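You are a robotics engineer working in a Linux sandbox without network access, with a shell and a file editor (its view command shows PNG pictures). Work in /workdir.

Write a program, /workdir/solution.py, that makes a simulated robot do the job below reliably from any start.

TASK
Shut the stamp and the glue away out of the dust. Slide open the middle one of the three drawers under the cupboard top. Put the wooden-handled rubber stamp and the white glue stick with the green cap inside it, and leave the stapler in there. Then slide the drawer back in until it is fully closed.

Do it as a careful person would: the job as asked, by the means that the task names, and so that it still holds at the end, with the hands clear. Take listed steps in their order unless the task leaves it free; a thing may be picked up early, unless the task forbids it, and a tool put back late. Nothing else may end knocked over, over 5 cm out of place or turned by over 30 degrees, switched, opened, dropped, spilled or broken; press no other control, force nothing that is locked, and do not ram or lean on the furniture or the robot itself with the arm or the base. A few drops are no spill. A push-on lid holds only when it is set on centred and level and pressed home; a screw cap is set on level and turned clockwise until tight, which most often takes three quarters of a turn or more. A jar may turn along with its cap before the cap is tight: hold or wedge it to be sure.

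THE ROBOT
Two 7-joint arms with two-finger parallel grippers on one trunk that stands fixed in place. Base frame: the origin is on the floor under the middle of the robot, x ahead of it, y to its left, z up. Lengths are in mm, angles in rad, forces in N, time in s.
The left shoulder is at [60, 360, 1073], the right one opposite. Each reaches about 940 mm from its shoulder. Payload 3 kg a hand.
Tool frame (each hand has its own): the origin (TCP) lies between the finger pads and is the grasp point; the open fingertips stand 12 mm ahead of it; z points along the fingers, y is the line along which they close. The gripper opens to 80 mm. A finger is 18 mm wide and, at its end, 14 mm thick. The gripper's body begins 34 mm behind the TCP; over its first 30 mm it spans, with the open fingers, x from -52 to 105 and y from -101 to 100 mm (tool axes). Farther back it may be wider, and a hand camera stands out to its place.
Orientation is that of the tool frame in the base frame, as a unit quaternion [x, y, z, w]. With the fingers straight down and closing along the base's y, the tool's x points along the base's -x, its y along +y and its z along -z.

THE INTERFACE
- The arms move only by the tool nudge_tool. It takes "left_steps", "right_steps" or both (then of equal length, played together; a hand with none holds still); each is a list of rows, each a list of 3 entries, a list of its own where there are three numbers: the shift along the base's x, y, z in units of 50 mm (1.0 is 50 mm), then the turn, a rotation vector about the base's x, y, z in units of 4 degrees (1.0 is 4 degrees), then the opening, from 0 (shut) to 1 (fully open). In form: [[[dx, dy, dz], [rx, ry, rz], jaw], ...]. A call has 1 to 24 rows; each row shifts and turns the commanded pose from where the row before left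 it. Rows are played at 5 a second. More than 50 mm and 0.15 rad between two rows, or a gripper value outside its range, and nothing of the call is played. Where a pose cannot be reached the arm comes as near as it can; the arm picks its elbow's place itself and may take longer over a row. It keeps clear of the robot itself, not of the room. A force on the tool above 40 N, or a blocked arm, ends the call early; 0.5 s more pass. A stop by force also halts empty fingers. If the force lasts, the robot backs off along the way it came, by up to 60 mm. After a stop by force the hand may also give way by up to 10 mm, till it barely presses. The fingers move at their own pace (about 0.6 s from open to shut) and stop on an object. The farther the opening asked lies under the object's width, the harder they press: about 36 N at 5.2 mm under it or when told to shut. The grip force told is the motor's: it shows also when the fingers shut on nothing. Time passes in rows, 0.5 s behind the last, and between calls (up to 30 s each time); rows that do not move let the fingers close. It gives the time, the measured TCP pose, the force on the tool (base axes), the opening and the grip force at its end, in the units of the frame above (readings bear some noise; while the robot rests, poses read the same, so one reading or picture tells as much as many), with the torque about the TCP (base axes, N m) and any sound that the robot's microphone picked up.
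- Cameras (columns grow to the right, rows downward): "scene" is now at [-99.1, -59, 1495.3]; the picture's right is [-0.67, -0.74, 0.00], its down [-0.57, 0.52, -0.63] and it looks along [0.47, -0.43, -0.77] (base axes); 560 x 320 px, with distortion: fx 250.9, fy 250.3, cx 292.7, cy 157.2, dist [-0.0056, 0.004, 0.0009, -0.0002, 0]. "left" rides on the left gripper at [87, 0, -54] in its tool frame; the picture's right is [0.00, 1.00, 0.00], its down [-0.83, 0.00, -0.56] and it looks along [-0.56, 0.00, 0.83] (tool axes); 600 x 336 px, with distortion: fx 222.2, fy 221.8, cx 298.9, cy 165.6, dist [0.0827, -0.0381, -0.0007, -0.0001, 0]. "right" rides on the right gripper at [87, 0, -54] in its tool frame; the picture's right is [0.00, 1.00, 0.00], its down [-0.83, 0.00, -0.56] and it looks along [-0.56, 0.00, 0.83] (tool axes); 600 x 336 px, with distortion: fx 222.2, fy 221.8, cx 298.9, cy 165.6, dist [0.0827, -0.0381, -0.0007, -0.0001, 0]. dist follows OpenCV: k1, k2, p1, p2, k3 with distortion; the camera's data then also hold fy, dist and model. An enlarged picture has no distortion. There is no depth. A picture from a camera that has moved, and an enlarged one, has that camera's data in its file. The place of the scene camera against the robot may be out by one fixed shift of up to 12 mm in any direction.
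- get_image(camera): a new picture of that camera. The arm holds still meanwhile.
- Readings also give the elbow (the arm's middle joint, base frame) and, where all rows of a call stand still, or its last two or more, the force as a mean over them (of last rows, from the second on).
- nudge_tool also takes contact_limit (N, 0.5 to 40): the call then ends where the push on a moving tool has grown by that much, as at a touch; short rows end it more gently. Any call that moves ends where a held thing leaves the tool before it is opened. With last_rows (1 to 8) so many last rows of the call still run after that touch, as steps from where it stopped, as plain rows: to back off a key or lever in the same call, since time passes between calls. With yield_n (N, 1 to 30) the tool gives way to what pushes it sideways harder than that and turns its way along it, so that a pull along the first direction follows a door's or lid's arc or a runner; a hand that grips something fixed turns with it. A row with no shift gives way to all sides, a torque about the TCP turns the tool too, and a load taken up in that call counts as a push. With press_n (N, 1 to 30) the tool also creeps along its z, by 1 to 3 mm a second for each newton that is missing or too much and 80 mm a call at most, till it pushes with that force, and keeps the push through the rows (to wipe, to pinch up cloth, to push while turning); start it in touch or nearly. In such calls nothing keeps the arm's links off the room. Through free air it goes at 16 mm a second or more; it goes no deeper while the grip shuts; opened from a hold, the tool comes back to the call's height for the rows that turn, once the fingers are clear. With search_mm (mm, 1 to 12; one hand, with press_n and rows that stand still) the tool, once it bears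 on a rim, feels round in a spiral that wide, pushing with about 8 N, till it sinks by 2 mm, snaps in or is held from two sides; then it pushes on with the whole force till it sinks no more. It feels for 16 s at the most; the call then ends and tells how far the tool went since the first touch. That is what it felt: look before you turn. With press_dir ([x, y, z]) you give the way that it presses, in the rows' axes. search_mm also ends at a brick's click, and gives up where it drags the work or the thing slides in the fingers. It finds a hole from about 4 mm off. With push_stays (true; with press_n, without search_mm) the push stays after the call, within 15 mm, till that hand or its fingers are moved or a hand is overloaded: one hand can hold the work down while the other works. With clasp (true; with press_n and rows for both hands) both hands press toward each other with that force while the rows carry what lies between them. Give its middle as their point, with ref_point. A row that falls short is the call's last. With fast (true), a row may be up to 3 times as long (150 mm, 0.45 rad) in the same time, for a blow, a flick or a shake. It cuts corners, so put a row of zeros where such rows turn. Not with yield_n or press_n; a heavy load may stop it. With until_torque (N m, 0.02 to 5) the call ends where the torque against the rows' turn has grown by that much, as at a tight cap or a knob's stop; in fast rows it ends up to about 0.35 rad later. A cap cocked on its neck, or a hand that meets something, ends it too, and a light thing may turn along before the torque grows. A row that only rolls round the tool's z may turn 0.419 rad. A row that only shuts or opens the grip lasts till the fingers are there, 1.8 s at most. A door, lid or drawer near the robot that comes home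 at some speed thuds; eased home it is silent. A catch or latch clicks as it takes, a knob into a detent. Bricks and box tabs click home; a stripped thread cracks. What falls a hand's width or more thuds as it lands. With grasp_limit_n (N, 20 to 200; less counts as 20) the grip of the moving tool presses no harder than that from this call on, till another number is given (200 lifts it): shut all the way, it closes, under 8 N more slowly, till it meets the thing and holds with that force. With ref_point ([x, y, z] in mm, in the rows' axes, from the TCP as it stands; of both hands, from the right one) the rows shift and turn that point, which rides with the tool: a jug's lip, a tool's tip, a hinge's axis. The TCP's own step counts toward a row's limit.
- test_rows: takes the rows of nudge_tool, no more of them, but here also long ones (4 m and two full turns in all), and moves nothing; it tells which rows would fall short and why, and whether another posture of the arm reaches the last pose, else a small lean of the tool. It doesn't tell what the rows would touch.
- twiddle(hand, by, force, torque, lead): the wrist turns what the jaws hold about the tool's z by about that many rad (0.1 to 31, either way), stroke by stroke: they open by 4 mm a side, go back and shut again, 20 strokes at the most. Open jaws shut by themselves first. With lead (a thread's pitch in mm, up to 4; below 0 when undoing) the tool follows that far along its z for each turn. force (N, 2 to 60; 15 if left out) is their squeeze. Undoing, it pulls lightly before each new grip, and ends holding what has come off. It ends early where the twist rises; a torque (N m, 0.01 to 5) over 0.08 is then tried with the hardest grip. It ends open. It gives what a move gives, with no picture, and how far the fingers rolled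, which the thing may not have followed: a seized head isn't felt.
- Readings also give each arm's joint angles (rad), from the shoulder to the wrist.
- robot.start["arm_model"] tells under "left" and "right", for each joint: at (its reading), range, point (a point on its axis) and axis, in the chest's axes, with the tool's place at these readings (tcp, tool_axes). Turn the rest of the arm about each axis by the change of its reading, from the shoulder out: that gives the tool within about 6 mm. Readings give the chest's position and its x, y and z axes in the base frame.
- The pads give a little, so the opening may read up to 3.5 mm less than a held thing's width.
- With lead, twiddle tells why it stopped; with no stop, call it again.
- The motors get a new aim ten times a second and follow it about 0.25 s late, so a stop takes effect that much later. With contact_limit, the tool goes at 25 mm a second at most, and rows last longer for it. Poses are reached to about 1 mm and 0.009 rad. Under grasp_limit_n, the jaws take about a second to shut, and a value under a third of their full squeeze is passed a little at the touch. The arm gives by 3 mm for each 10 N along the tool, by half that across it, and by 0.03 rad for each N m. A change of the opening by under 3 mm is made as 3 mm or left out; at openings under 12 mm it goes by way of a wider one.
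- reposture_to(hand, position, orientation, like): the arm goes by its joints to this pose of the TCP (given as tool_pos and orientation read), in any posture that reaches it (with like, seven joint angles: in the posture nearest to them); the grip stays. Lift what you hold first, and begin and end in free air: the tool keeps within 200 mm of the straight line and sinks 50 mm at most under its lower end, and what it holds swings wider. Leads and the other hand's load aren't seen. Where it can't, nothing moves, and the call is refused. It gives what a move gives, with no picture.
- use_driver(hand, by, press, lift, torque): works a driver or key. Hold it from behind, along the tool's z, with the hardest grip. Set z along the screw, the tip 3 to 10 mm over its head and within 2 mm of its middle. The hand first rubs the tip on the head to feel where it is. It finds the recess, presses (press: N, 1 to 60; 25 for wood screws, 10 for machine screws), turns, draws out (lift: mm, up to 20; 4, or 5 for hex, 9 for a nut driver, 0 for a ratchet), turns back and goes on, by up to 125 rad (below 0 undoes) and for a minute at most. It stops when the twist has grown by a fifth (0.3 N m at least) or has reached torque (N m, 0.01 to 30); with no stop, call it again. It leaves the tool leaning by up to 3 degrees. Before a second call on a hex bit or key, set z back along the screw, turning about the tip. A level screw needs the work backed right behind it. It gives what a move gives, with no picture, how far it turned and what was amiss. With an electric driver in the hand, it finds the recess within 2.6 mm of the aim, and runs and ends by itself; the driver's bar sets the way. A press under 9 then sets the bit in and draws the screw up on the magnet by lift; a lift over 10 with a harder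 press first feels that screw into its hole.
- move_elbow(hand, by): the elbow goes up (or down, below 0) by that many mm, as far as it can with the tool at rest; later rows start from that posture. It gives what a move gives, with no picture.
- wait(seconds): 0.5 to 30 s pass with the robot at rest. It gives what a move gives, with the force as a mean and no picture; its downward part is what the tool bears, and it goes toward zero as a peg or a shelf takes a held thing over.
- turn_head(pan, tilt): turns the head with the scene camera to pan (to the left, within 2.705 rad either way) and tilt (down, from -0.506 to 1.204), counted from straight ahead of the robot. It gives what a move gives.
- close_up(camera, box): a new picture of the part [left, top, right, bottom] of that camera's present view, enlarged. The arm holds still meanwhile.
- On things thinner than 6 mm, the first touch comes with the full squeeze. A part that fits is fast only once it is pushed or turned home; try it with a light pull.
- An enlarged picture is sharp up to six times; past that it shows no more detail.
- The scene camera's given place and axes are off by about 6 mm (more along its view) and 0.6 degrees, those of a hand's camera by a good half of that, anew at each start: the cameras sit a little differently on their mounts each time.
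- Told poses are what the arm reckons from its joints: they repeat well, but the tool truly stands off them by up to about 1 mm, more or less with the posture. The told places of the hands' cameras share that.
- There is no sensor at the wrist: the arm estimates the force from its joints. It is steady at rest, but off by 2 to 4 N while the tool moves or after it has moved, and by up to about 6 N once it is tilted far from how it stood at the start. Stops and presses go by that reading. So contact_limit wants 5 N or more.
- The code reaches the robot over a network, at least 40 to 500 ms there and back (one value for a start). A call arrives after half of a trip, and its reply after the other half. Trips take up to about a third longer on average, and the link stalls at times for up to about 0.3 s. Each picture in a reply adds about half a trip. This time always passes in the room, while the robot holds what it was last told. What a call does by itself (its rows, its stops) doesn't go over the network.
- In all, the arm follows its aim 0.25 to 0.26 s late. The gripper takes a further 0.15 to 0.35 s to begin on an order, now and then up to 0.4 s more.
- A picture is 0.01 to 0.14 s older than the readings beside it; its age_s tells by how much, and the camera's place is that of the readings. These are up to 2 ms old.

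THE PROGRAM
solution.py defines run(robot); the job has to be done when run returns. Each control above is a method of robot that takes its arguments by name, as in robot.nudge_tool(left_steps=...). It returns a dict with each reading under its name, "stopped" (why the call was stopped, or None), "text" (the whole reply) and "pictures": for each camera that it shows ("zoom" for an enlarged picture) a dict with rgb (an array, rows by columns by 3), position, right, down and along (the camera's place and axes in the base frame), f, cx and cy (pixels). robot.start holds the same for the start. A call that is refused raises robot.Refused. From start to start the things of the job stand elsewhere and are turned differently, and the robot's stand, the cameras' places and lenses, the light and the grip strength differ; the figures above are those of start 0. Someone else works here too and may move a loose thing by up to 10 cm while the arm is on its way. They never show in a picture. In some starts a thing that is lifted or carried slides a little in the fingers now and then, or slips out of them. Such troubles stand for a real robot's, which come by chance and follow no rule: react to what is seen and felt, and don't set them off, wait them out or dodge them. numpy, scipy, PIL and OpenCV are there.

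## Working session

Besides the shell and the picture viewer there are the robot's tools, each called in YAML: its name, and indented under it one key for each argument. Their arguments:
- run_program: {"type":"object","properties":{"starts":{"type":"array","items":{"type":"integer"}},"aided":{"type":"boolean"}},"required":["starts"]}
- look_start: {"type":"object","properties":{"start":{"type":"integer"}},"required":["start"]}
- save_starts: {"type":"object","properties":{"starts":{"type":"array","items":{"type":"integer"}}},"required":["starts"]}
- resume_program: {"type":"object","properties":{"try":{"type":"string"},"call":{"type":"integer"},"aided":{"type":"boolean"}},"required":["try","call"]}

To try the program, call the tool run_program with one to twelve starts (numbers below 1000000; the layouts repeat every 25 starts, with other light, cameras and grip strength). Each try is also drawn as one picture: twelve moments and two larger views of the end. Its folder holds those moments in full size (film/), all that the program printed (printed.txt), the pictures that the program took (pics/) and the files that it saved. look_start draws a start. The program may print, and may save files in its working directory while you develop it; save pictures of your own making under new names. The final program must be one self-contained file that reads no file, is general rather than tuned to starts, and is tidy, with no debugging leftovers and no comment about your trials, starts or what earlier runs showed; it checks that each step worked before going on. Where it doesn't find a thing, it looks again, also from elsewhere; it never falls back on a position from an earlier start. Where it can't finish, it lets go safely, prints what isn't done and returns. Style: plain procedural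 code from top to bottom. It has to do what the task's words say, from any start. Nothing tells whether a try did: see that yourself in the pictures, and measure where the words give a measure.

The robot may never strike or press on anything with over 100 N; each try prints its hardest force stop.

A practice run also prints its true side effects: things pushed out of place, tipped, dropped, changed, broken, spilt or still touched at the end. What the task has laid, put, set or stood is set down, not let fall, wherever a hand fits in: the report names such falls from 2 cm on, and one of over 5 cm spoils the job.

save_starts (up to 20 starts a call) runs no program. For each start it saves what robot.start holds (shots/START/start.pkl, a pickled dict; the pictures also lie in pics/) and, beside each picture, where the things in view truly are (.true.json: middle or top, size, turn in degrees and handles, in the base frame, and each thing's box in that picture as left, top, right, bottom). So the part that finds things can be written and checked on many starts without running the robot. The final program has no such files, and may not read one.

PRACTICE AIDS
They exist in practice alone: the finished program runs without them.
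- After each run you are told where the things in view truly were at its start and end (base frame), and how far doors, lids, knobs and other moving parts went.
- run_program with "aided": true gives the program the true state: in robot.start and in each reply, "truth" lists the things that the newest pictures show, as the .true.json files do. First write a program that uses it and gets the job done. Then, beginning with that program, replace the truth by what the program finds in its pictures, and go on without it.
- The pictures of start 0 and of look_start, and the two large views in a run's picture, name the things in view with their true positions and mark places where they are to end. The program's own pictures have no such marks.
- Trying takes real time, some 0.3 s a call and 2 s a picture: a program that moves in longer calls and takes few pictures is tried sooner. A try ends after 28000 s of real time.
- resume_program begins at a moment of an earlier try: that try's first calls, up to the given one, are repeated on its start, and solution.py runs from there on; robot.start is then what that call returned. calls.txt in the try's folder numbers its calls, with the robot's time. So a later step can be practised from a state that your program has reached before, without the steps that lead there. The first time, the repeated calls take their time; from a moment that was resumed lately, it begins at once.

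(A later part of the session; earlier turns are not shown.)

View /workdir/dev/m0.png

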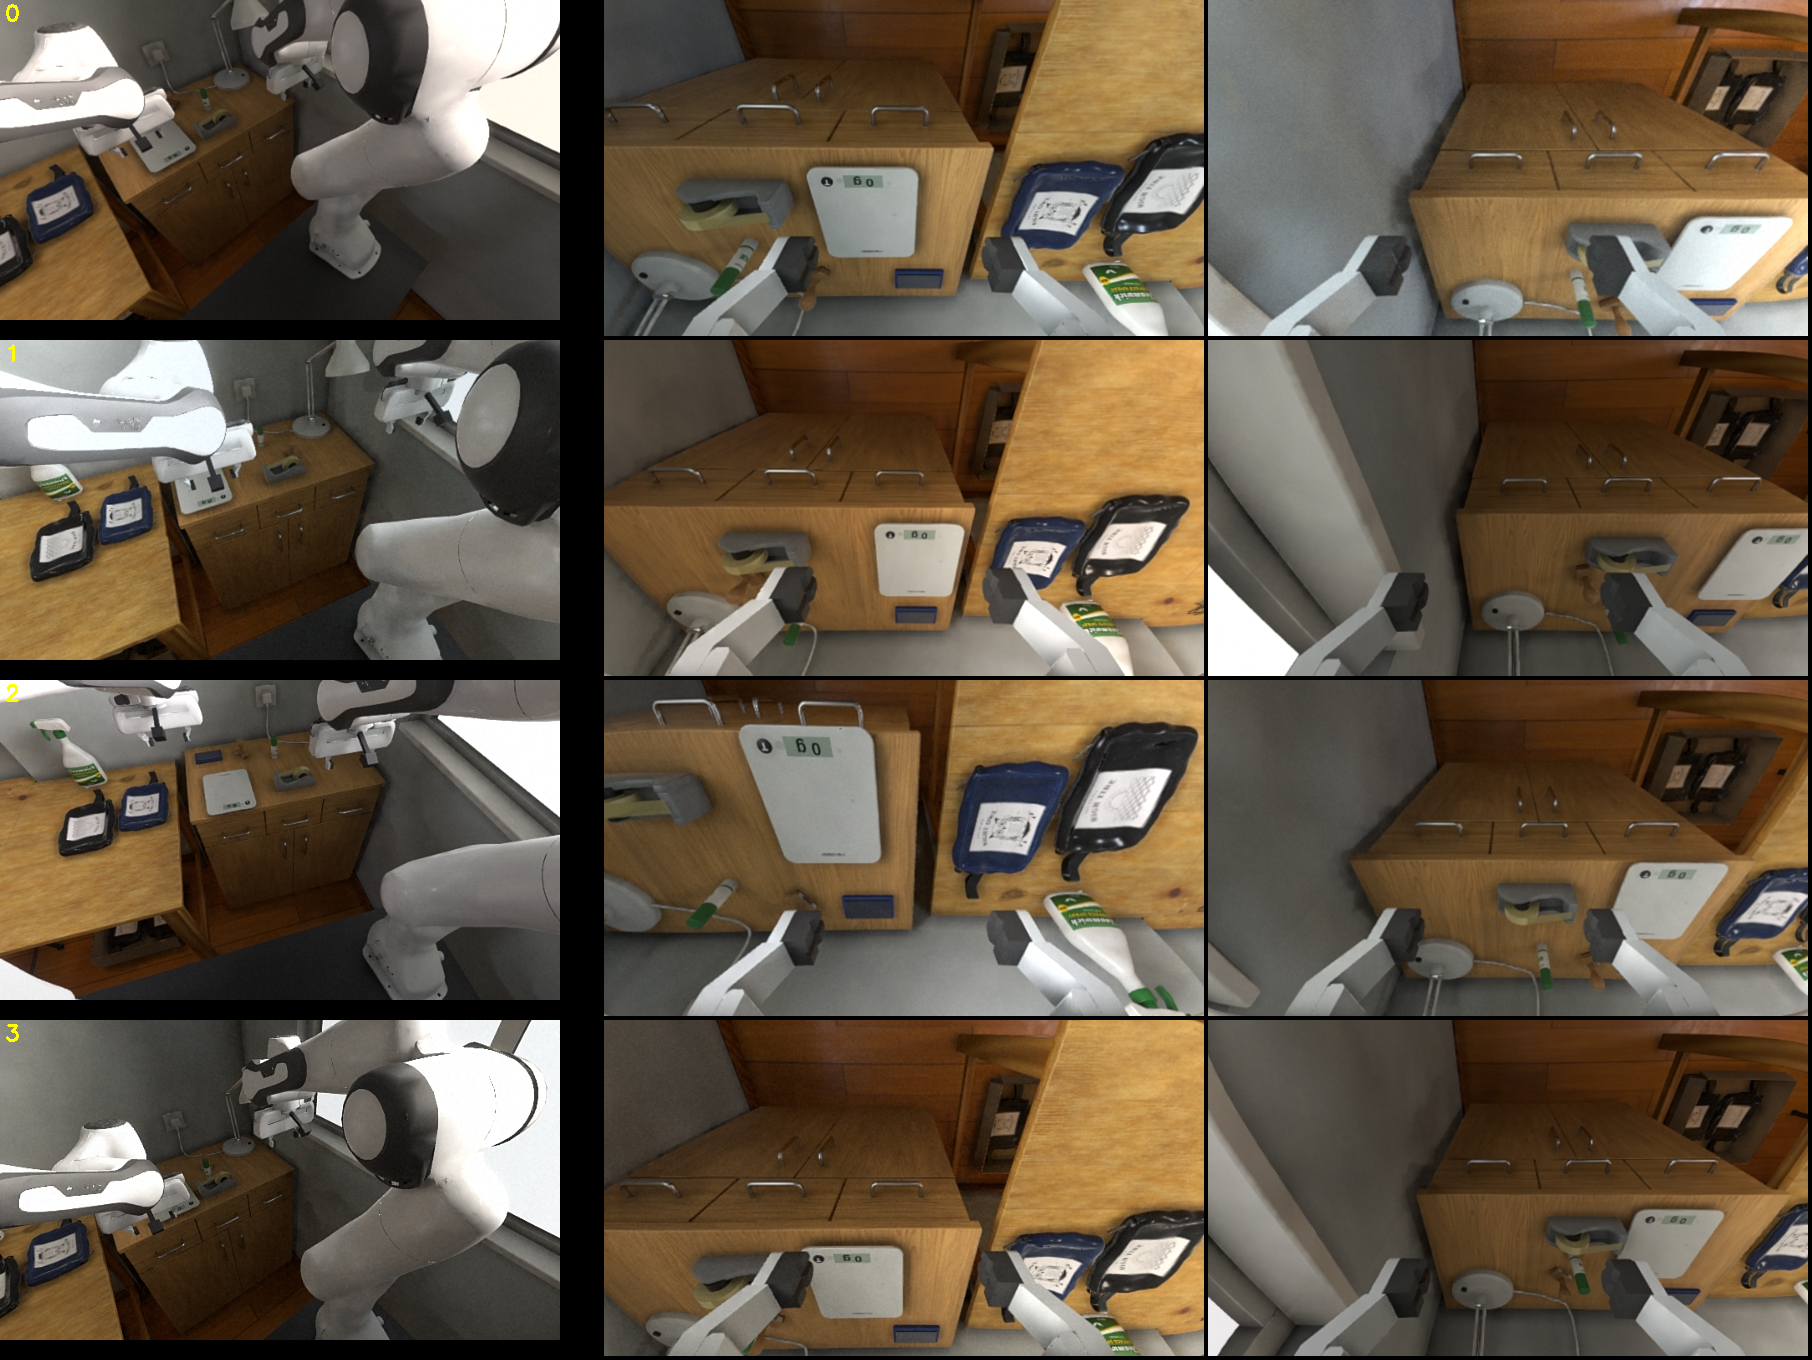

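```bash
cd /workdir; cat > dev/lib0.py <<'E'
import numpy as np, pickle, cv2
from scipy.spatial.transform import Rotation as Rot
S = {}
def upd(r):
    S['r'] = r
    return r
def pose(hand):
    r = S['r']
    return np.array(r[hand+'_tool_pos'], float), Rot.from_quat(r[hand+'_orientation']).as_matrix()
DOWN = np.diag([-1.0, 1.0, -1.0])
def rz(d): return Rot.from_euler('z', d, degrees=True).as_matrix()
def ry(d): return Rot.from_euler('y', d, degrees=True).as_matrix()
def rx(d): return Rot.from_euler('x', d, degrees=True).as_matrix()
def rows_to(p0, R0, p1, R1, jaw, step=40, turn=0.13):
    d = np.asarray(p1, float)-p0
    w = Rot.from_matrix(R1@R0.T).as_rotvec()
    n = max(1, int(np.ceil(max(np.linalg.norm(d)/step, np.linalg.norm(w)/turn))))
    return [[(d/n/50).tolist(), (np.degrees(w)/n/4).tolist(), jaw] for _ in range(n)]
def move(robot, hand, p, R=None, jaw=1.0, step=40, turn=0.13, **kw):
    p0, R0 = pose(hand)
    if R is None: R = R0
    rows = rows_to(p0, R0, p, R, jaw, step, turn)
    for i in range(0, len(rows), 24):
        r = upd(robot.nudge_tool(**{hand+'_steps': rows[i:i+24]}, **kw))
        if r['stopped']: break
    p1, R1 = pose(hand)
    print('move', hand, np.round(p,1), '->', p1, 'ang', round(np.degrees(Rot.from_matrix(R1@R.T).magnitude()),2), r['stopped'], 'F', r[hand+'_ft_force'], 'open', r[hand+'_opening'], 'q', r[hand+'_joint angles'], 't', r['time'])
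    return r
def snap(robot, cam, name, box=None):
    r = robot.get_image(camera=cam) if box is None else robot.close_up(camera=cam, box=box)
    pic = r['pictures'][cam if box is None else 'zoom']
    pickle.dump({'pic':pic,'truth':r.get('truth'), 'r':{k:v for k,v in r.items() if k!='pictures'}}, open(name+'.pkl','wb'))
    return pic
def truth(r, name):
    t = r['truth']
    if isinstance(t, dict): t = t['things']
    for a in t:
        if a['name']==name: return a
E
cat > dev/e1.py <<'E'
def run(robot):
    r = upd(robot.start)
    print(r.keys()); print(r['truth'])
    h = np.array(truth(r,'middle cupboard drawer')['handles'][0])
    r = move(robot,'left',[400,200,1100])
    print(r.keys(), r['pictures'].keys()); print(r['text'])
    r = robot.turn_head(pan=-0.3,tilt=1.2); print(r['text'], r['pictures'].keys())
    snap(robot,'scene','s_down')
    r = robot.turn_head(pan=-0.3,tilt=0.6)
    snap(robot,'scene','s_mid')
    p = snap(robot,'scene','s_zoom',box=[200,60,400,200]); print({k:(v.shape if k=='rgb' else v) for k,v in p.items()})
    move(robot,'right',h+[-60,0,300]); snap(robot,'right','r0')
    move(robot,'right',h+[-80,0,150]); snap(robot,'right','r1')
    p=snap(robot,'right','r1z',box=[200,80,400,250]); print({k:(v.shape if k=='rgb' else v) for k,v in p.items()})
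    move(robot,'right',h+[-100,0,60]); snap(robot,'right','r2')
    move(robot,'right',h+[-100,0,20], ry(-30)@DOWN); snap(robot,'right','r3')
    move(robot,'right',h+[-100,100,20], ry(-30)@DOWN); snap(robot,'right','r4')
    move(robot,'right',h+[-80,0,200], DOWN)
    move(robot,'right',h+[100,60,300], DOWN); snap(robot,'right','r5')
    move(robot,'right',h+[210,0,260], DOWN); snap(robot,'right','r6')
    snap(robot,'right','r6z',box=[150,40,450,300])
    move(robot,'right',h+[-80,0,300], DOWN)
    print(robot.test_rows(right_steps=[[[0,0,-5],[0,-15,0],1],[[-4,0,0],[0,0,0],1]]))
E
cat dev/lib0.py dev/e1.py > solution.py
```

```text
(no output)
```

run_program:
  starts: [0]
  aided: true

```text
start 0: the program ran to its end; ended at 25 s after 25 calls; force stops 0; side effects: none; picture: runs/003_start0/film.png
truly, at the start (base frame, mm): middle cupboard drawer middle [711.0, -295.0, 685.0], slid to 0.0 (shut 0.0, open 290.0); rubber stamp middle [881.0, -250.0, 839.0], turned 127.0 degrees; glue stick middle [771.0, -355.0, 848.0], turned -155.0 degrees; parcel scale tare button middle [604.0, -174.0, 819.0], slid to -0.0 (shut 0.0, open 2.0); parcel scale middle [690.0, -119.0, 809.0], turned -90.0 degrees; tape dispenser middle [640.0, -320.0, 836.0], turned -90.0 degrees; left cupboard drawer middle [709.0, -61.0, 685.0], slid to 0.0 (shut 0.0, open 290.0)
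truly, at the end (base frame, mm): middle cupboard drawer middle [711.0, -295.0, 685.0], slid to 0.0 (shut 0.0, open 290.0); rubber stamp middle [881.0, -250.0, 839.0], turned 127.0 degrees; glue stick middle [771.0, -355.0, 848.0], turned -155.0 degrees; tape dispenser middle [640.0, -320.0, 836.0], turned -90.0 degrees; parcel scale tare button middle [604.0, -174.0, 819.0], slid to -0.0 (shut 0.0, open 2.0); parcel scale middle [690.0, -119.0, 809.0], turned -90.0 degrees
truly, parts that move: middle cupboard drawer slides from 0 (shut) to 290 (open) mm: 0 at the start, 0 to 0 on the way, 0 at the end; parcel scale tare button slides from 0 (shut) to 2 (open) mm: -0 at the start, -0 to -0 on the way, -0 at the end; left cupboard drawer slides from 0 (shut) to 290 (open) mm: 0 at the start, 0 to 0 on the way, 0 at the end; right cupboard drawer slides from 0 (shut) to 290 (open) mm: 0 at the start, 0 to 0 on the way, 0 at the end; right cupboard door turns from 0 (shut) to 90 (open) degrees: 0 at the start, 0 to 0 on the way, 0 at the end; left cupboard door turns from 0 (shut) to 90 (open) degrees: 0 at the start, 0 to 0 on the way, 0 at the end; desk lamp switch slides from 0 (shut) to 2 (open) mm: -0 at the start, -0 to -0 on the way, -0 at the end
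 blocked (forearm on something outside); the commanded pose is now the measured one F [1.1, 0.0, 0.6] open 80.0 q [-1.429, 1.22, 1.018, 2.704, -2.484, 0.962, 1.578] t 15.2
move right [ 429. -195.  725.] -> [ 430.7 -295.2  728.5] ang 3.38 stopped in row 2 (right hand): the arm was blocked (forearm on something outside); the commanded pose is now the measured one F [0.5, -1.4, 0.8] open 80.0 q [-1.421, 1.22, 1.014, 2.702, -2.491, 0.976, 1.59] t 16.3
move right [ 449. -295.  905.] -> [ 448.7 -294.4  905.7] ang 0.62 None F [-0.9, -0.4, -0.2] open 80.0 q [-1.59, 1.087, 1.667, 2.63, -1.239, 1.189, 1.005] t 18.1
move right [ 629. -235. 1005.] -> [ 629.4 -235.3 1004.4] ang 0.43 None F [-0.8, -1.1, 0.1] open 80.0 q [-1.033, 1.014, 1.583, 1.941, -1.04, 1.393, 0.855] t 20.1
move right [ 739. -295.  965.] -> [ 738.6 -294.7  965.2] ang 0.26 None F [-0.4, 1.0, -0.7] open 80.0 q [-0.827, 1.121, 1.386, 1.55, -1.11, 1.415, 0.646] t 21.8
move right [ 449. -295. 1005.] -> [ 448.9 -295.3 1004.8] ang 0.77 None F [0.9, -0.1, -0.3] open 80.0 q [-1.672, 1.093, 1.96, 2.569, -1.009, 1.361, 0.934] t 24.4
{'stopped': None, 'text': 'right hand would fall short: row 1, 2 (row 1: joint 5, 7 at its end (1 is at the shoulder); short by 45.0 mm and 0.192 rad; no clear posture reaches the last pose from here)', 'right hand would fall short': 'row 1, 2 (row 1: joint 5, 7 at its end (1 is at the shoulder); short by 45.0 mm and 0.192 rad; no clear posture reaches the last pose from here)', 'truth': [{'name': 'middle cupboard drawer', 'centre': [711.0, -295.0, 685.0], 'handles': [[529.0, -295.0, 705.0]], 'moves': 'slides', 'axis': [-1.0, 0.0, 0.0], 'now': 0.0, 'shut_open': [0.0, 290.0]}, {'name': 'rubber stamp', 'centre': [881.0, -250.0, 839.0], 'size': [62.0, 32.0, 78.0], 'yaw': 127.0, 'tilt': 0, 'foot_top_z':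 [800.0, 878.0], 'handles': [[881.0, -250.0, 861.0]]}, {'name': 'glue stick', 'centre': [771.0, -355.0, 848.0], 'size': [25.0, 24.0, 97.0], 'yaw': -155.0, 'tilt': 0, 'foot_top_z': [800.0, 897.0]}, {'name': 'tape dispenser', 'centre': [640.0, -320.0, 836.0], 'size': [150.0, 58.0, 72.0], 'yaw': -90.0, 'tilt': 0, 'foot_top_z': [800.0, 872.0]}, {'name': 'parcel scale tare button', 'centre': [604.0, -174.0, 819.0], 'handles': [[604.0, -174.0, 821.0]], 'moves': 'slides', 'axis': [0.0, 0.0, -1.0], 'now': -0.0, 'shut_open': [0.0, 2.0]}, {'name': 'parcel scale', 'centre': [690.0, -119.0, 809.0], 'size': [170.0, 220.0, 18.0], 'yaw': -90.0, 'tilt': 0, 'foot_top_z': [800.0, 818.0]}], 'pictures': {}}
```

```bash
cd /workdir; ls -R runs/003_start0 | head -80; cut -c1-600 runs/003_start0/printed.txt; cut -c1-200 runs/003_start0/calls.txt
```

```text
runs/003_start0:
calls.txt
film
film.png
pics
printed.txt
r0.pkl
r1.pkl
r1z.pkl
r2.pkl
r3.pkl
r4.pkl
r5.pkl
r6.pkl
r6z.pkl
s_down.pkl
s_mid.pkl
s_zoom.pkl
solution.py

runs/003_start0/film:
00_0s.png
01_4s.png
02_4s.png
03_5s.png
04_5s.png
05_11s.png
06_11s.png
07_16s.png
08_16s.png
09_22s.png
10_22s.png
11_25s.png

runs/003_start0/pics:
000_left.json
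000_left.png
000_right.json
000_right.png
000_scene.json
000_scene.png
003_scene.json
003_scene.png
005_scene.json
005_scene.png
006_zoom.json
006_zoom.png
008_right.json
008_right.png
010_right.json
010_right.png
011_zoom.json
011_zoom.png
014_right.json
014_right.png
016_right.json
016_right.png
019_right.json
019_right.png
022_right.json
022_right.png
025_right.json
025_right.png
026_zoom.json
026_zoom.png
dict_keys(['stopped', 'text', 'time', 'left_tool_pos', 'left_orientation', 'left_ft_force', 'left_moment', 'left_opening', 'left_grip_force', 'left_joint angles', 'left_elbow', 'right_tool_pos', 'right_orientation', 'right_ft_force', 'right_moment', 'right_opening', 'right_grip_force', 'right_joint angles', 'right_elbow', 'chest position', 'chest axes', 'head pan, tilt', 'truth', 'pictures', 'arm_model'])
[{'name': 'middle cupboard drawer', 'centre': [711.0, -295.0, 685.0], 'handles': [[529.0, -295.0, 705.0]], 'moves': 'slides', 'axis': [-1.0, 0.0, 0.0], 'now': 0.0, 'shut_open': [0.0, 290.0]}, {'name': 'rubber stamp', 'centre': [881.0, -250.0, 839.0], 'size': [62.0, 32.0, 78.0], 'yaw': 127.0, 'tilt': 0, 'foot_top_z': [800.0, 878.0], 'handles': [[881.0, -250.0, 861.0]]}, {'name': 'glue stick', 'centre': [771.0, -355.0, 848.0], 'size': [25.0, 24.0, 97.0], 'yaw': -155.0, 'tilt': 0, 'foot_top_z': [800.0, 897.0]}, {'name': 'parcel scale tare button', 'centre': [604.0, -174.0, 819.0], 'handles': [[60
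move left [ 400  200 1100] -> [ 399.3  200.3 1099.9] ang 0.26 None F [-0.9, -1.1, 0.9] open 80.0 q [0.557, -0.565, -0.105, 2.543, -0.059, 1.159, 0.49] t 2.2
dict_keys(['stopped', 'text', 'time', 'left_tool_pos', 'left_orientation', 'left_ft_force', 'left_moment', 'left_opening', 'left_grip_force', 'left_joint angles', 'left_elbow', 'right_tool_pos', 'right_orientation', 'right_ft_force', 'right_moment', 'right_opening', 'right_grip_force', 'right_joint angles', 'right_elbow', "left joints allow a turn about the tool's z of", 'chest position', 'chest axes', 'head pan, tilt', 'truth', 'pictures']) dict_keys([])
time: 2.2
left_tool_pos: [399.3, 200.3, 1099.9]
left_orientation: [0.0, 1.0, -0.002, 0.001]
left_ft_force: [-0.9, -1.1, 0.9]
left_moment: [0.13, -0.14, 0.15]
left_opening: 80.0
left_grip_force: 0.1
left_joint angles: [0.557, -0.565, -0.105, 2.543, -0.059, 1.159, 0.49]
left_elbow: [-20.0, 419.9, 1383.9]
right_tool_pos: [388.1, -507.5, 1023.2]
right_orientation: [0.0, 1.0, 0.001, 0.0]
right_ft_force: [0.1, -0.2, 0.4]
right_moment: [0.05, 0.12, -0.05]
right_opening: 80.0
right_grip_force: 0.1
right_joint angles: [-0.459, -0.529, 0.037, 2.723, 0.024, 0.948, -0.44]
right_elbow: [-17.9, -317.9, 1386.9]
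left joints allow a turn about the tool's z of: [5.061, -2.618]
chest position: [0.0, -0.0, 1073.1]
chest axes: [[1.0, 0.0001, 0.0], [-0.0001, 1.0, 0.0002], [0.0, -0.0002, 1.0]]
head pan, tilt: [-0.737, 0.885]
time: 3.6
left_tool_pos: [399.5, 200.0, 1100.0]
left_orientation: [0.0, 1.0, 0.0, 0.0]
left_ft_force: [-1.6, 0.3, -0.9]
left_moment: [0.04, -0.19, 0.21]
left_opening: 80.0
left_grip_force: 0.1
left_joint angles: [0.557, -0.562, -0.103, 2.539, -0.059, 1.162, 0.494]
left_elbow: [-18.9, 419.1, 1383.8]
right_tool_pos: [388.1, -507.3, 1023.3]
right_orientation: [0.0, 1.0, 0.0, 0.0]
right_ft_force: [0.4, 0.0, 0.5]
right_moment: [0.0, 0.1, -0.05]
right_opening: 80.0
right_grip_force: 0.1
right_joint angles: [-0.459, -0.529, 0.037, 2.723, 0.024, 0.948, -0.44]
right_elbow: [-17.9, -317.9, 1386.9]
chest position: [0.0, 0.2, 1073.1]
chest axes: [[1.0, 0.0, 0.0], [0.0, 1.0, 0.0], [0.0, 0.0, 1.0]]
head pan, tilt: [-0.3, 1.201] dict_keys([])
{'position': array([ -65.6,  -30.5, 1522.4]), 'right': array([-0.2956, -0.9553,  0.    ]), 'down': array([-0.5416,  0.1676, -0.8238]), 'along': array([ 0.787 , -0.2435, -0.5669]), 'f': 567.7, 'cx': 263.4, 'cy': 221.0, 'age_s': 0.051, 'rgb': (318, 560, 3)}
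move right [ 469. -295. 1005.] -> [ 469.1 -293.7 1005.3] ang 0.38 None F [-0.8, -0.9, -0.4] open 80.0 q [-0.222, -0.337, 0.384, 2.588, 0.159, 0.874, 0.04] t 7.5
move right [ 449. -295.  855.] -> [ 449.2 -296.   854.6] ang 0.28 None F [-0.6, -0.2, 1.6] open 80.0 q [-0.258, 0.016, 0.419, 2.747, -0.017, 0.38, 0.176] t 9.3
{'position': array([ 363.2, -296.1,  908.9]), 'right': array([-4.e-04,  1.e+00,  1.e-04]), 'down': array([8.270e-01, 3.000e-04, 5.622e-01]), 'along': array([ 5.622e-01,  3.000e-04, -8.270e-01]), 'f': 437.8, 'cx': 297.8, 'cy': 166.9, 'age_s': 0.034, 'rgb': (332, 600, 3)}
move right [ 429. -295.  765.] -> [ 428.4 -296.1  765.2] ang 0.11 None F [-0.8, 0.6, 0.8] open 80.0 q [-0.072, 0.319, 0.136, 2.737, -0.454, 0.098, 0.511] t 10.9
move right [ 429. -295.  725.] -> [ 430.  -295.   729.9] ang 3.44 stopped in row 5 (right hand): the arm was blocked (forearm on something outside); the commanded pose is now the measured one F [1.1, 0.0, 0.6] open 80.0 q [-1.429, 1.22, 1.018, 2.704, -2.484, 0.962, 1.578] t 15.2
move right [ 429. -195.  725.] -> [ 430.7 -295.2  728.5] ang 3.38 stopped in row 2 (right hand): the arm was blocked (forearm on something outside); the commanded pose is now the measured one F [0.5, -1.4, 0.8] open 80.0 q [-1.421, 1.22, 1.014, 2.702, -2.491, 0.976, 1.59] t 16.3
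move right [ 449. -295.  905.] -> [ 448.7 -294.4  905.7] ang 0.62 None F [-0.9, -0.4, -0.2] open 80.0 q [-1.59, 1.087, 1.667, 2.63, -1.239, 1.189, 1.005] t 18.1
move right [ 629. -235. 1005.] -> [ 629.4 -235.3 1004.4] ang 0.43 None F [-0.8, -1.1, 0.1] open 80.0 q [-1.033, 1.014, 1.583, 1.941, -1.04, 1.393, 0.855] t 20.1
move right [ 739. -295.  965.] -> [ 738.6 -294.7  965.2] ang 0.26 None F [-0.4, 1.0, -0.7] open 80.0 q [-0.827, 1.121, 1.386, 1.55, -1.11, 1.415, 0.646] t 21.8
move right [ 449. -295. 1005.] -> [ 448.9 -295.3 1004.8] ang 0.77 None F [0.9, -0.1, -0.3] open 80.0 q [-1.672, 1.093, 1.96, 2.569, -1.009, 1.361, 0.934] t 24.4
{'stopped': None, 'text': 'right hand would fall short: row 1, 2 (row 1: joint 5, 7 at its end (1 is at the shoulder); short by 45.0 mm and 0.192 rad; no clear posture reaches the last pose from here)', 'right hand would fall short': 'row 1, 2 (row 1: joint 5, 7 at its end (1 is at the shoulder); short by 45.0 mm and 0.192 rad; no clear posture reaches the last pose from here)', 'truth': [{'name': 'middle cupboard drawer', 'centre': [711.0, -295.0, 685.0], 'handles': [[529.0, -295.0, 705.0]], 'moves': 'slides', 'axis': [-1.0, 0.0, 0.0], 'now': 0.0, 'shut_open': [0.0, 290.0]}, {'name': 'rubber 
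1 2.2 s nudge_tool
2 3.6 s turn_head
3 3.8 s get_image
4 5.3 s turn_head
5 5.5 s get_image
6 5.6 s close_up
7 7.5 s nudge_tool
8 7.7 s get_image
9 9.3 s nudge_tool
10 9.5 s get_image
11 9.7 s close_up
12 10.9 s nudge_tool
13 11.1 s get_image
14 15.2 s nudge_tool
15 15.3 s get_image
16 16.3 s nudge_tool
17 16.4 s get_image
18 18.1 s nudge_tool
19 20.1 s nudge_tool
20 20.2 s get_image
21 21.8 s nudge_tool
22 21.9 s get_image
23 22.1 s close_up
24 24.4 s nudge_tool
25 24.5 s test_rows
```

View /workdir/runs/003_start0/film.png

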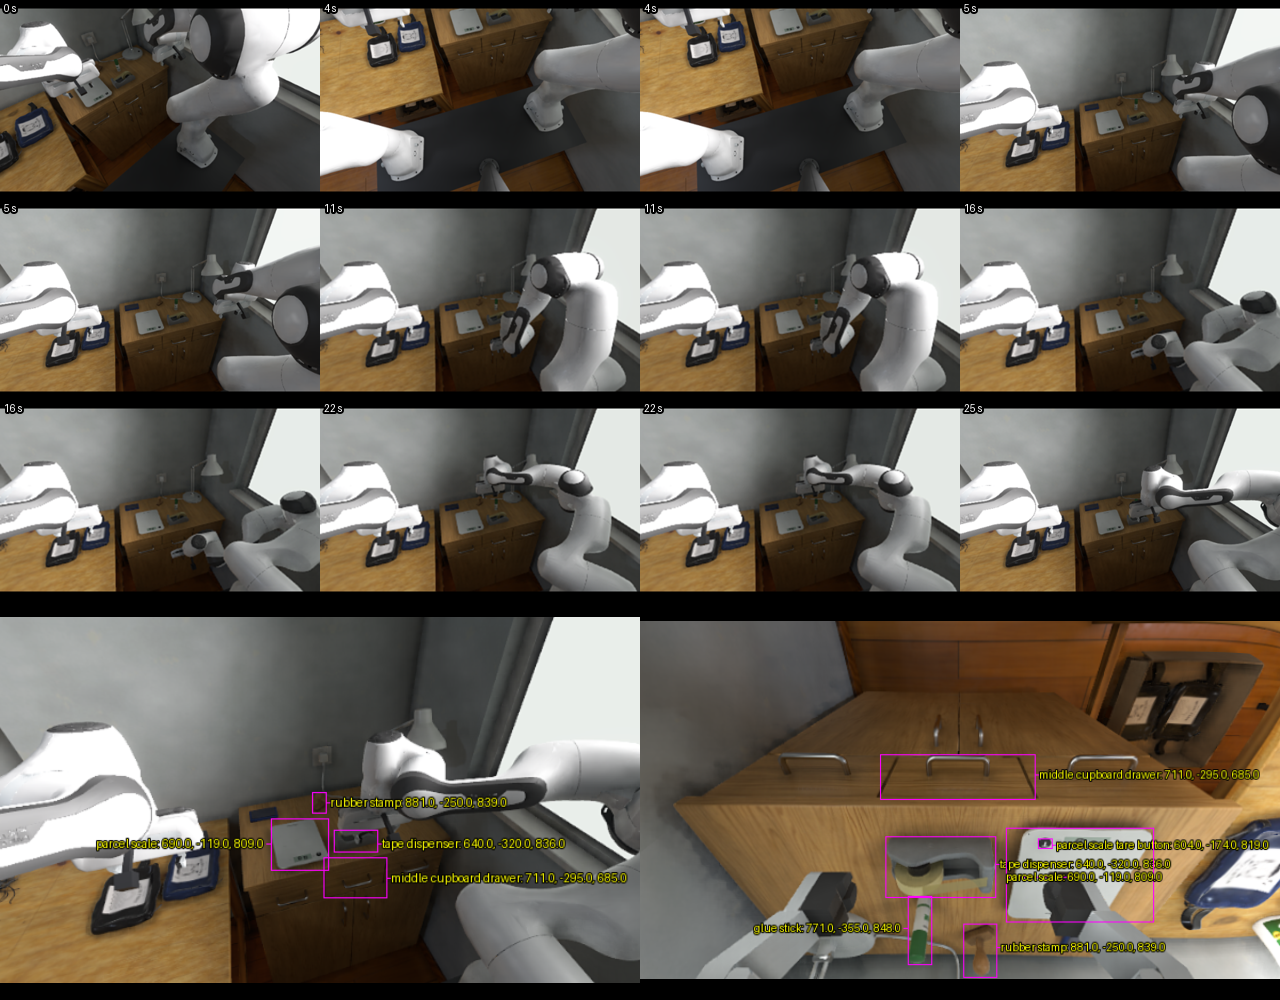

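```bash
cd /workdir; cat > dev/mp.py <<'E'
import sys,cv2,numpy as np,pickle
out=sys.argv[1]; cols=int(sys.argv[2]); sc=float(sys.argv[3]); ims=[]
for f in sys.argv[4:]:
    im = pickle.load(open(f,'rb'))['pic']['rgb'][:,:,::-1] if f.endswith('.pkl') else cv2.imread(f)
    im=cv2.resize(im,None,fx=sc,fy=sc,interpolation=cv2.INTER_CUBIC)
    cv2.putText(im,f.split('/')[-1],(5,15),0,0.5,(0,255,255),1); ims.append(im)
H=max(i.shape[0] for i in ims)+4; W=max(i.shape[1] for i in ims)+4
ims=[cv2.copyMakeBorder(i,0,H-i.shape[0],0,W-i.shape[1],0) for i in ims]
while len(ims)%cols: ims.append(np.zeros_like(ims[0]))
cv2.imwrite(out,np.vstack([np.hstack(ims[i:i+cols]) for i in range(0,len(ims),cols)]))
E
cd runs/003_start0; python3 ../../dev/mp.py ../../dev/a.png 2 1.5 s_down.pkl s_mid.pkl r1.pkl r2.pkl r3.pkl r1z.pkl;  python3 ../../dev/mp.py ../../dev/b.png 2 1.5 r5.pkl r6.pkl r6z.pkl s_zoom.pkl
```

```text
(no output)
```

View /workdir/dev/a.png

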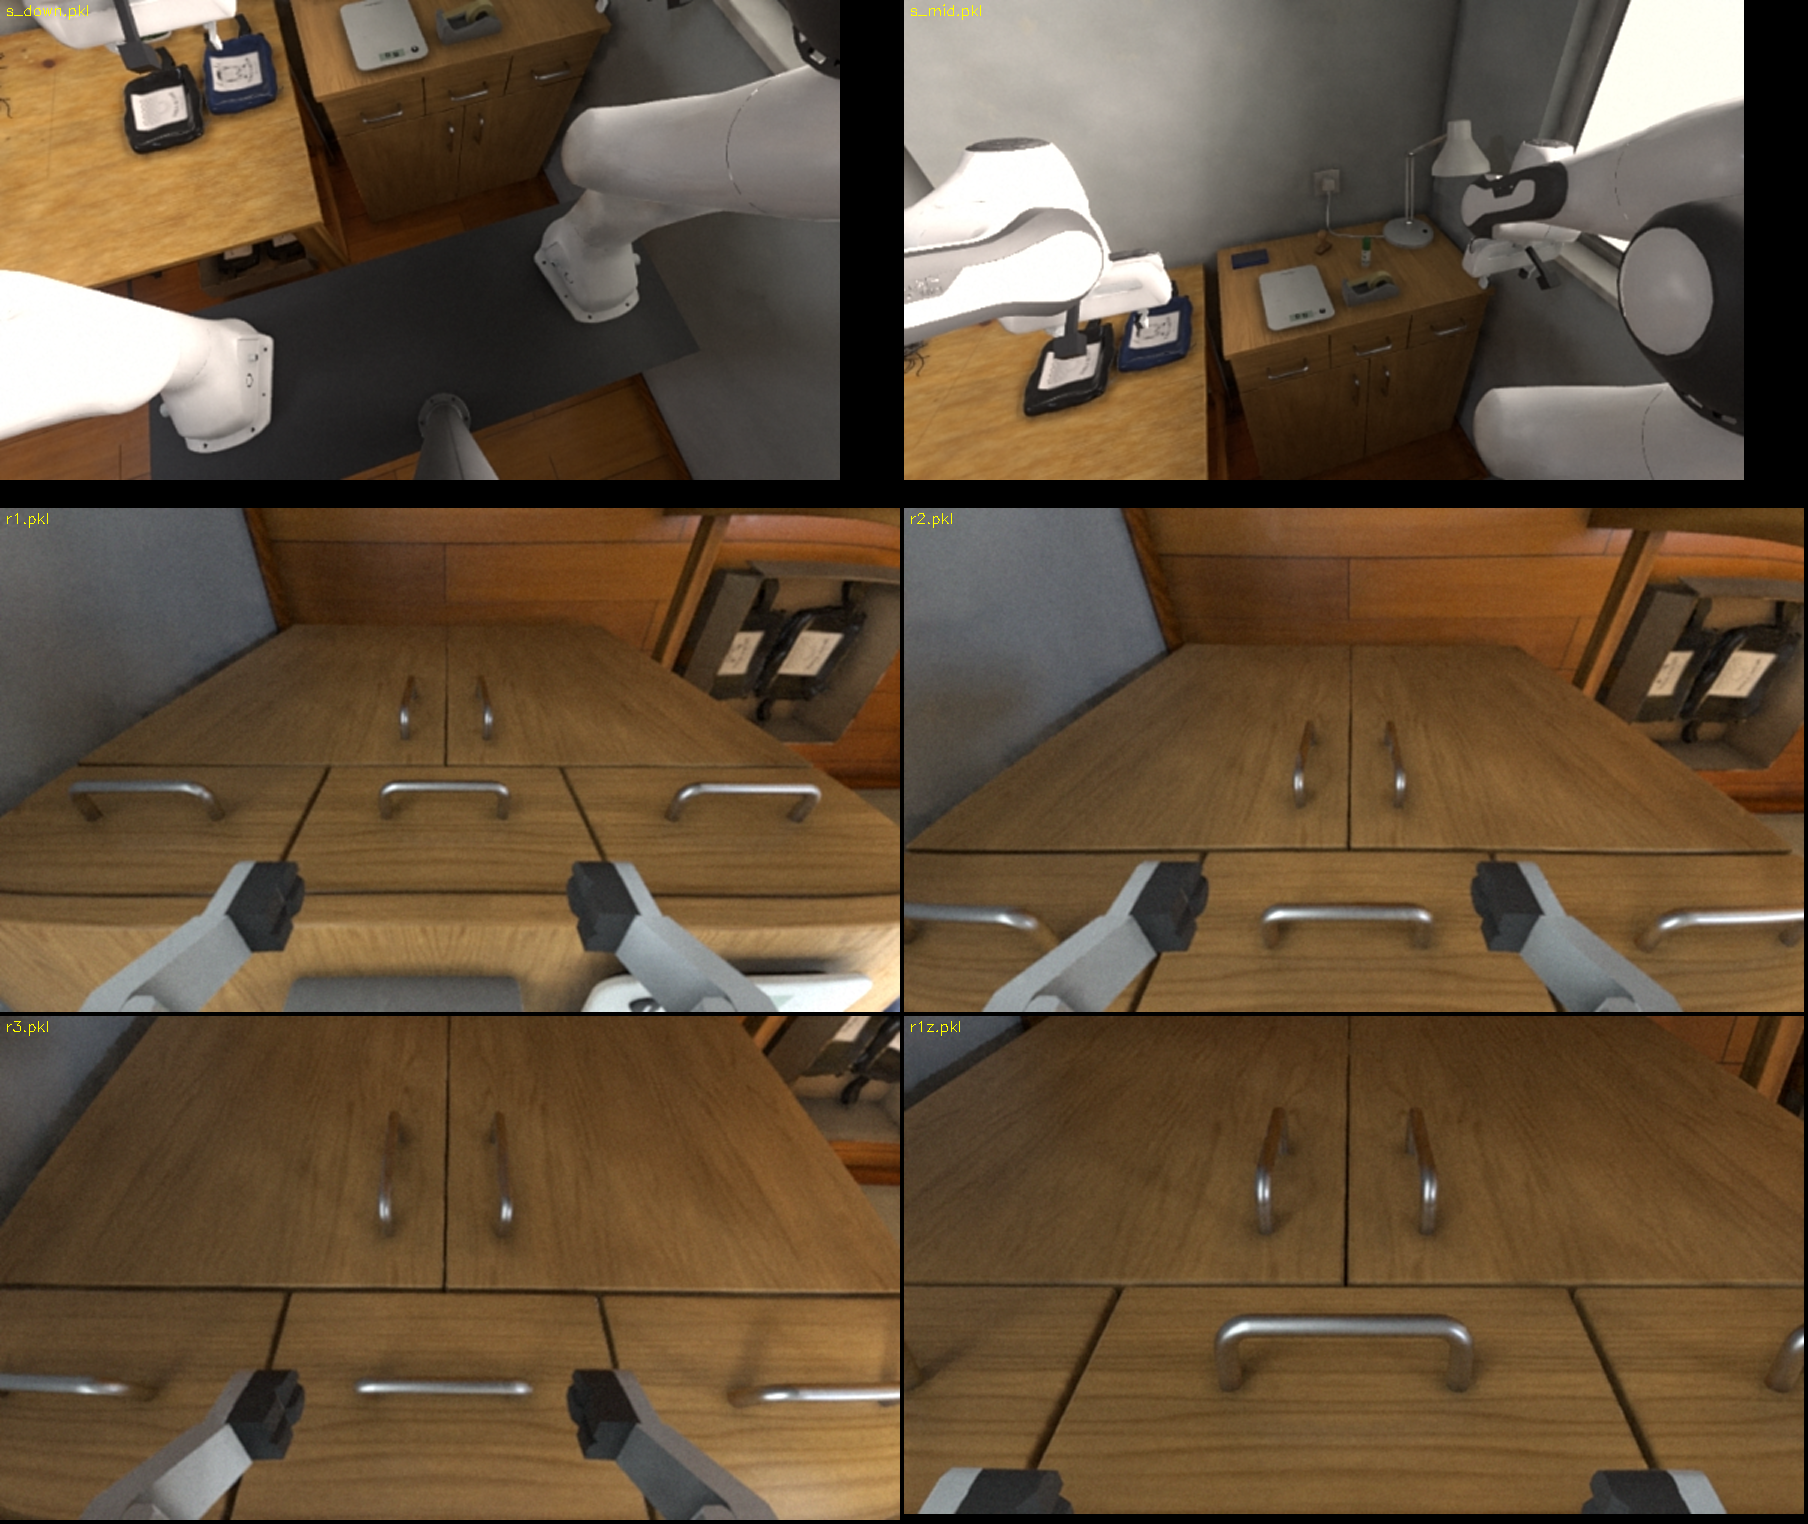

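View /workdir/dev/b.png

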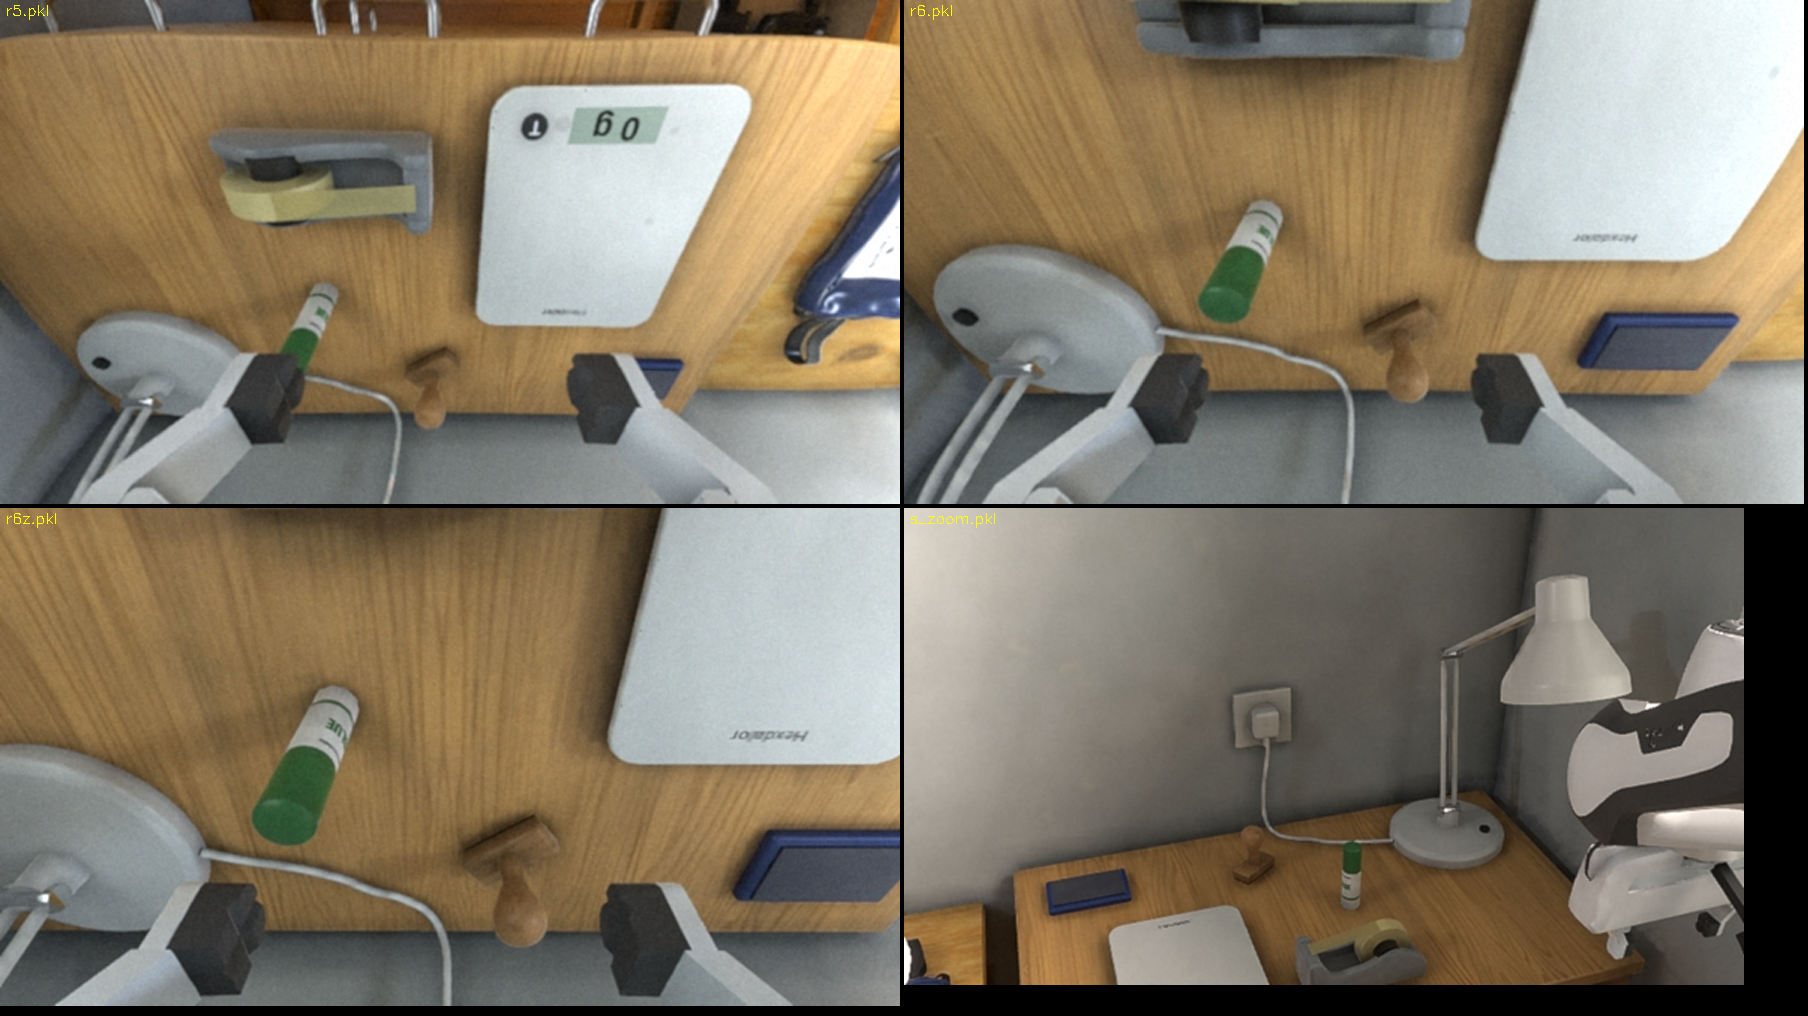

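```bash
cd /workdir; cat > dev/cam.py <<'E'
import numpy as np, cv2, pickle
def load(f): return pickle.load(open(f,'rb'))['pic']
def K(p): return np.array([[p['f'],0,p['cx']],[0,p.get('fy',p['f']),p['cy']],[0,0,1.]])
def D(p): return np.array(p.get('dist',[0,0,0,0,0]),float)
def A(p): return np.array([p['right'],p['down'],p['along']],float)
def ray(p,u,v):
    n=cv2.undistortPointsIter(np.array([[[u,v]]],float),K(p),D(p),None,None,(3,50,1e-9))[0,0]
    d=A(p).T@np.array([n[0],n[1],1]); return d/np.linalg.norm(d)
def hit(p,u,v,ax,val):
    d=ray(p,u,v); o=np.array(p['position']); return o+d*(val-o[ax])/d[ax]
def proj(p,X):
    c=(np.atleast_2d(X)-p['position'])@A(p).T
    return cv2.projectPoints(c.astype(float),np.zeros(3),np.zeros(3),K(p),D(p))[0][:,0]
def tri(obs):
    M=np.zeros((3,3));b=np.zeros(3)
    for p,u,v in obs:
        d=ray(p,u,v);P=np.eye(3)-np.outer(d,d);M+=P;b+=P@p['position']
    return np.linalg.solve(M,b)
E
cat > /tmp/m.py <<'E'
import sys; sys.path.insert(0,'/workdir/dev')
from cam import *
np.set_printoptions(precision=1,suppress=True)
d='runs/003_start0/'
P={n:load(d+n+'.pkl') for n in 's_down s_mid r0 r1 r2 r3 r1z r5 r6 r6z s_zoom'.split()}
def a(n,x,y):
    off={'s_down':(0,0),'s_mid':(904,0),'r1':(0,508),'r2':(904,508),'r3':(0,1016),'r1z':(904,1016),'r5':(0,0),'r6':(904,0),'r6z':(0,508),'s_zoom':(904,508)}[n]
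    return P[n],(x-off[0]+.5)/1.5-.5,(y-off[1]+.5)/1.5-.5
print('platform',[hit(*a('s_down',*q),2,740) for q in [(350,264),(560,203),(698,349),(150,322),(500,413)]])
print('door top centre',tri([a('r1',446,766),a('r2',1349,850),a('r3',444,1291),a('r1z',1345,1284)]))
print('drawer corner',tri([a('r1',562,768),a('r2',1490,852),a('r3',599,1296),a('r1z',1573,1288)]))
print('drawer corner',tri([a('r1',329,768),a('r2',1204,852),a('r3',290,1294),a('r1z',1118,1288)]))
print('bar',tri([a('r1',446,787),a('r2',1348,913),a('r3',444,1387),a('r1z',1345,1326)]))
for x in (560,565):
  print('handle foot',hit(*a('r1z',1460,1382),0,x),hit(*a('r1z',1228,1382),0,x),'top gap',hit(*a('r1',446,893),0,x))
print('top front edge',hit(*a('r1',446,923),2,800),hit(*a('r5',400,37),2,800),hit(*a('r5',560,38),2,800))
print('top back edge',hit(*a('r5',500,412),2,800),hit(*a('r6',1697,395),2,800),hit(*a('r5',882,45),2,800),hit(*a('r5',5,40),2,800))
print('bar ends',hit(*a('r3',357,1387),0,529),hit(*a('r3',532,1387),0,529),hit(*a('r1z',1345,1314),0,529),hit(*a('r1z',1345,1337),0,529))
print('desk',[hit(*a('s_down',*q),2,740) for q in [(318,222),(0,300),(280,0)]])
print('right wall floor',[hit(*a('s_down',*q),2,0) for q in [(545,175),(642,375),(690,478)]],hit(*a('r1',245,508),2,0))
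print('back wall',hit(*a('s_zoom',1262,716),0,1010), 'corner',hit(*a('s_zoom',1500,795),0,1010),hit(*a('s_zoom',1535,520),0,1010))
print('sill',[hit(*a('s_mid',*q),1,-640) for q in [(1565,255),(1615,310)]],[hit(*a('s_down',*q),1,-640) for q in [(690,5),(780,70)]])
print('lamp rim',[hit(*a('s_zoom',*q),1,-550) for q in [(1566,695),(1562,580),(1452,653),(1450,820)]])
print('glue',tri([a('r6',1224,301),a('s_zoom',1353,847)]), hit(*a('r6z',283,822),2,897),'stamp',hit(*a('r6z',520,918),2,864), hit(*a('r5',429,412),2,864))
E
python3 /tmp/m.py
```

```text
platform [array([162.4,  88.3, 740. ]), array([ 163.4, -374.5,  740. ]), array([-192.6, -497.8,  740. ]), array([162.1, 479.5, 740. ]), array([-185. , -105.7,  740. ])]
door top centre [ 561.8 -298.8  633.4]
drawer corner [ 562.9 -182.3  635. ]
drawer corner [ 562.5 -415.7  635.5]
bar [ 528.5 -298.1  707.6]
handle foot [ 560.  -249.8  706.3] [ 560.  -348.1  706.4] top gap [ 560.  -297.5  777.4]
handle foot [ 565.  -248.6  701.2] [ 565.  -349.4  701.2] top gap [ 565.  -297.5  774.1]
top front edge [ 554.8 -297.3  800. ] [ 554.1 -267.9  800. ] [ 554.4 -165.2  800. ]
top back edge [ 985.9 -164.2  800. ] [990.6  70.3 800. ] [555.1  47.7 800. ] [ 554.6 -528.8  800. ]
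bar ends [ 529.  -346.3  707.6] [ 529.  -248.1  706.8] [ 529.  -298.4  699.2] [ 529.  -298.3  713.6]
desk [array([273.6, 133.3, 740. ]), array([293.4, 757.3, 740. ]), array([969.9, 110.9, 740. ])]
right wall floor [array([ 583. , -727.3,    0. ]), array([-301.9, -736.7,    0. ]), array([-640.9, -734.1,    0. ])] [ 341.6 -728.6    0. ]
back wall [1010.  -307.1  975. ] corner [1010.  -719.   767.3] [1010.  -706.2 1217.5]
sill [array([ 381. , -640. , 1058.3]), array([ 249.8, -640. , 1029.5])] [array([ 369.6, -640. ,  991. ]), array([ 163.7, -640. , 1034.6])]
lamp rim [array([ 649.8, -550. , 1134.1]), array([ 693.5, -550. , 1244.2]), array([ 915.6, -550. , 1078. ]), array([ 866.7, -550. ,  839. ])]
glue [ 770.2 -360.5  894. ] [ 769.8 -358.9  897. ] stamp [ 878.2 -253.8  864. ] [ 877.6 -254.8  864. ]
```

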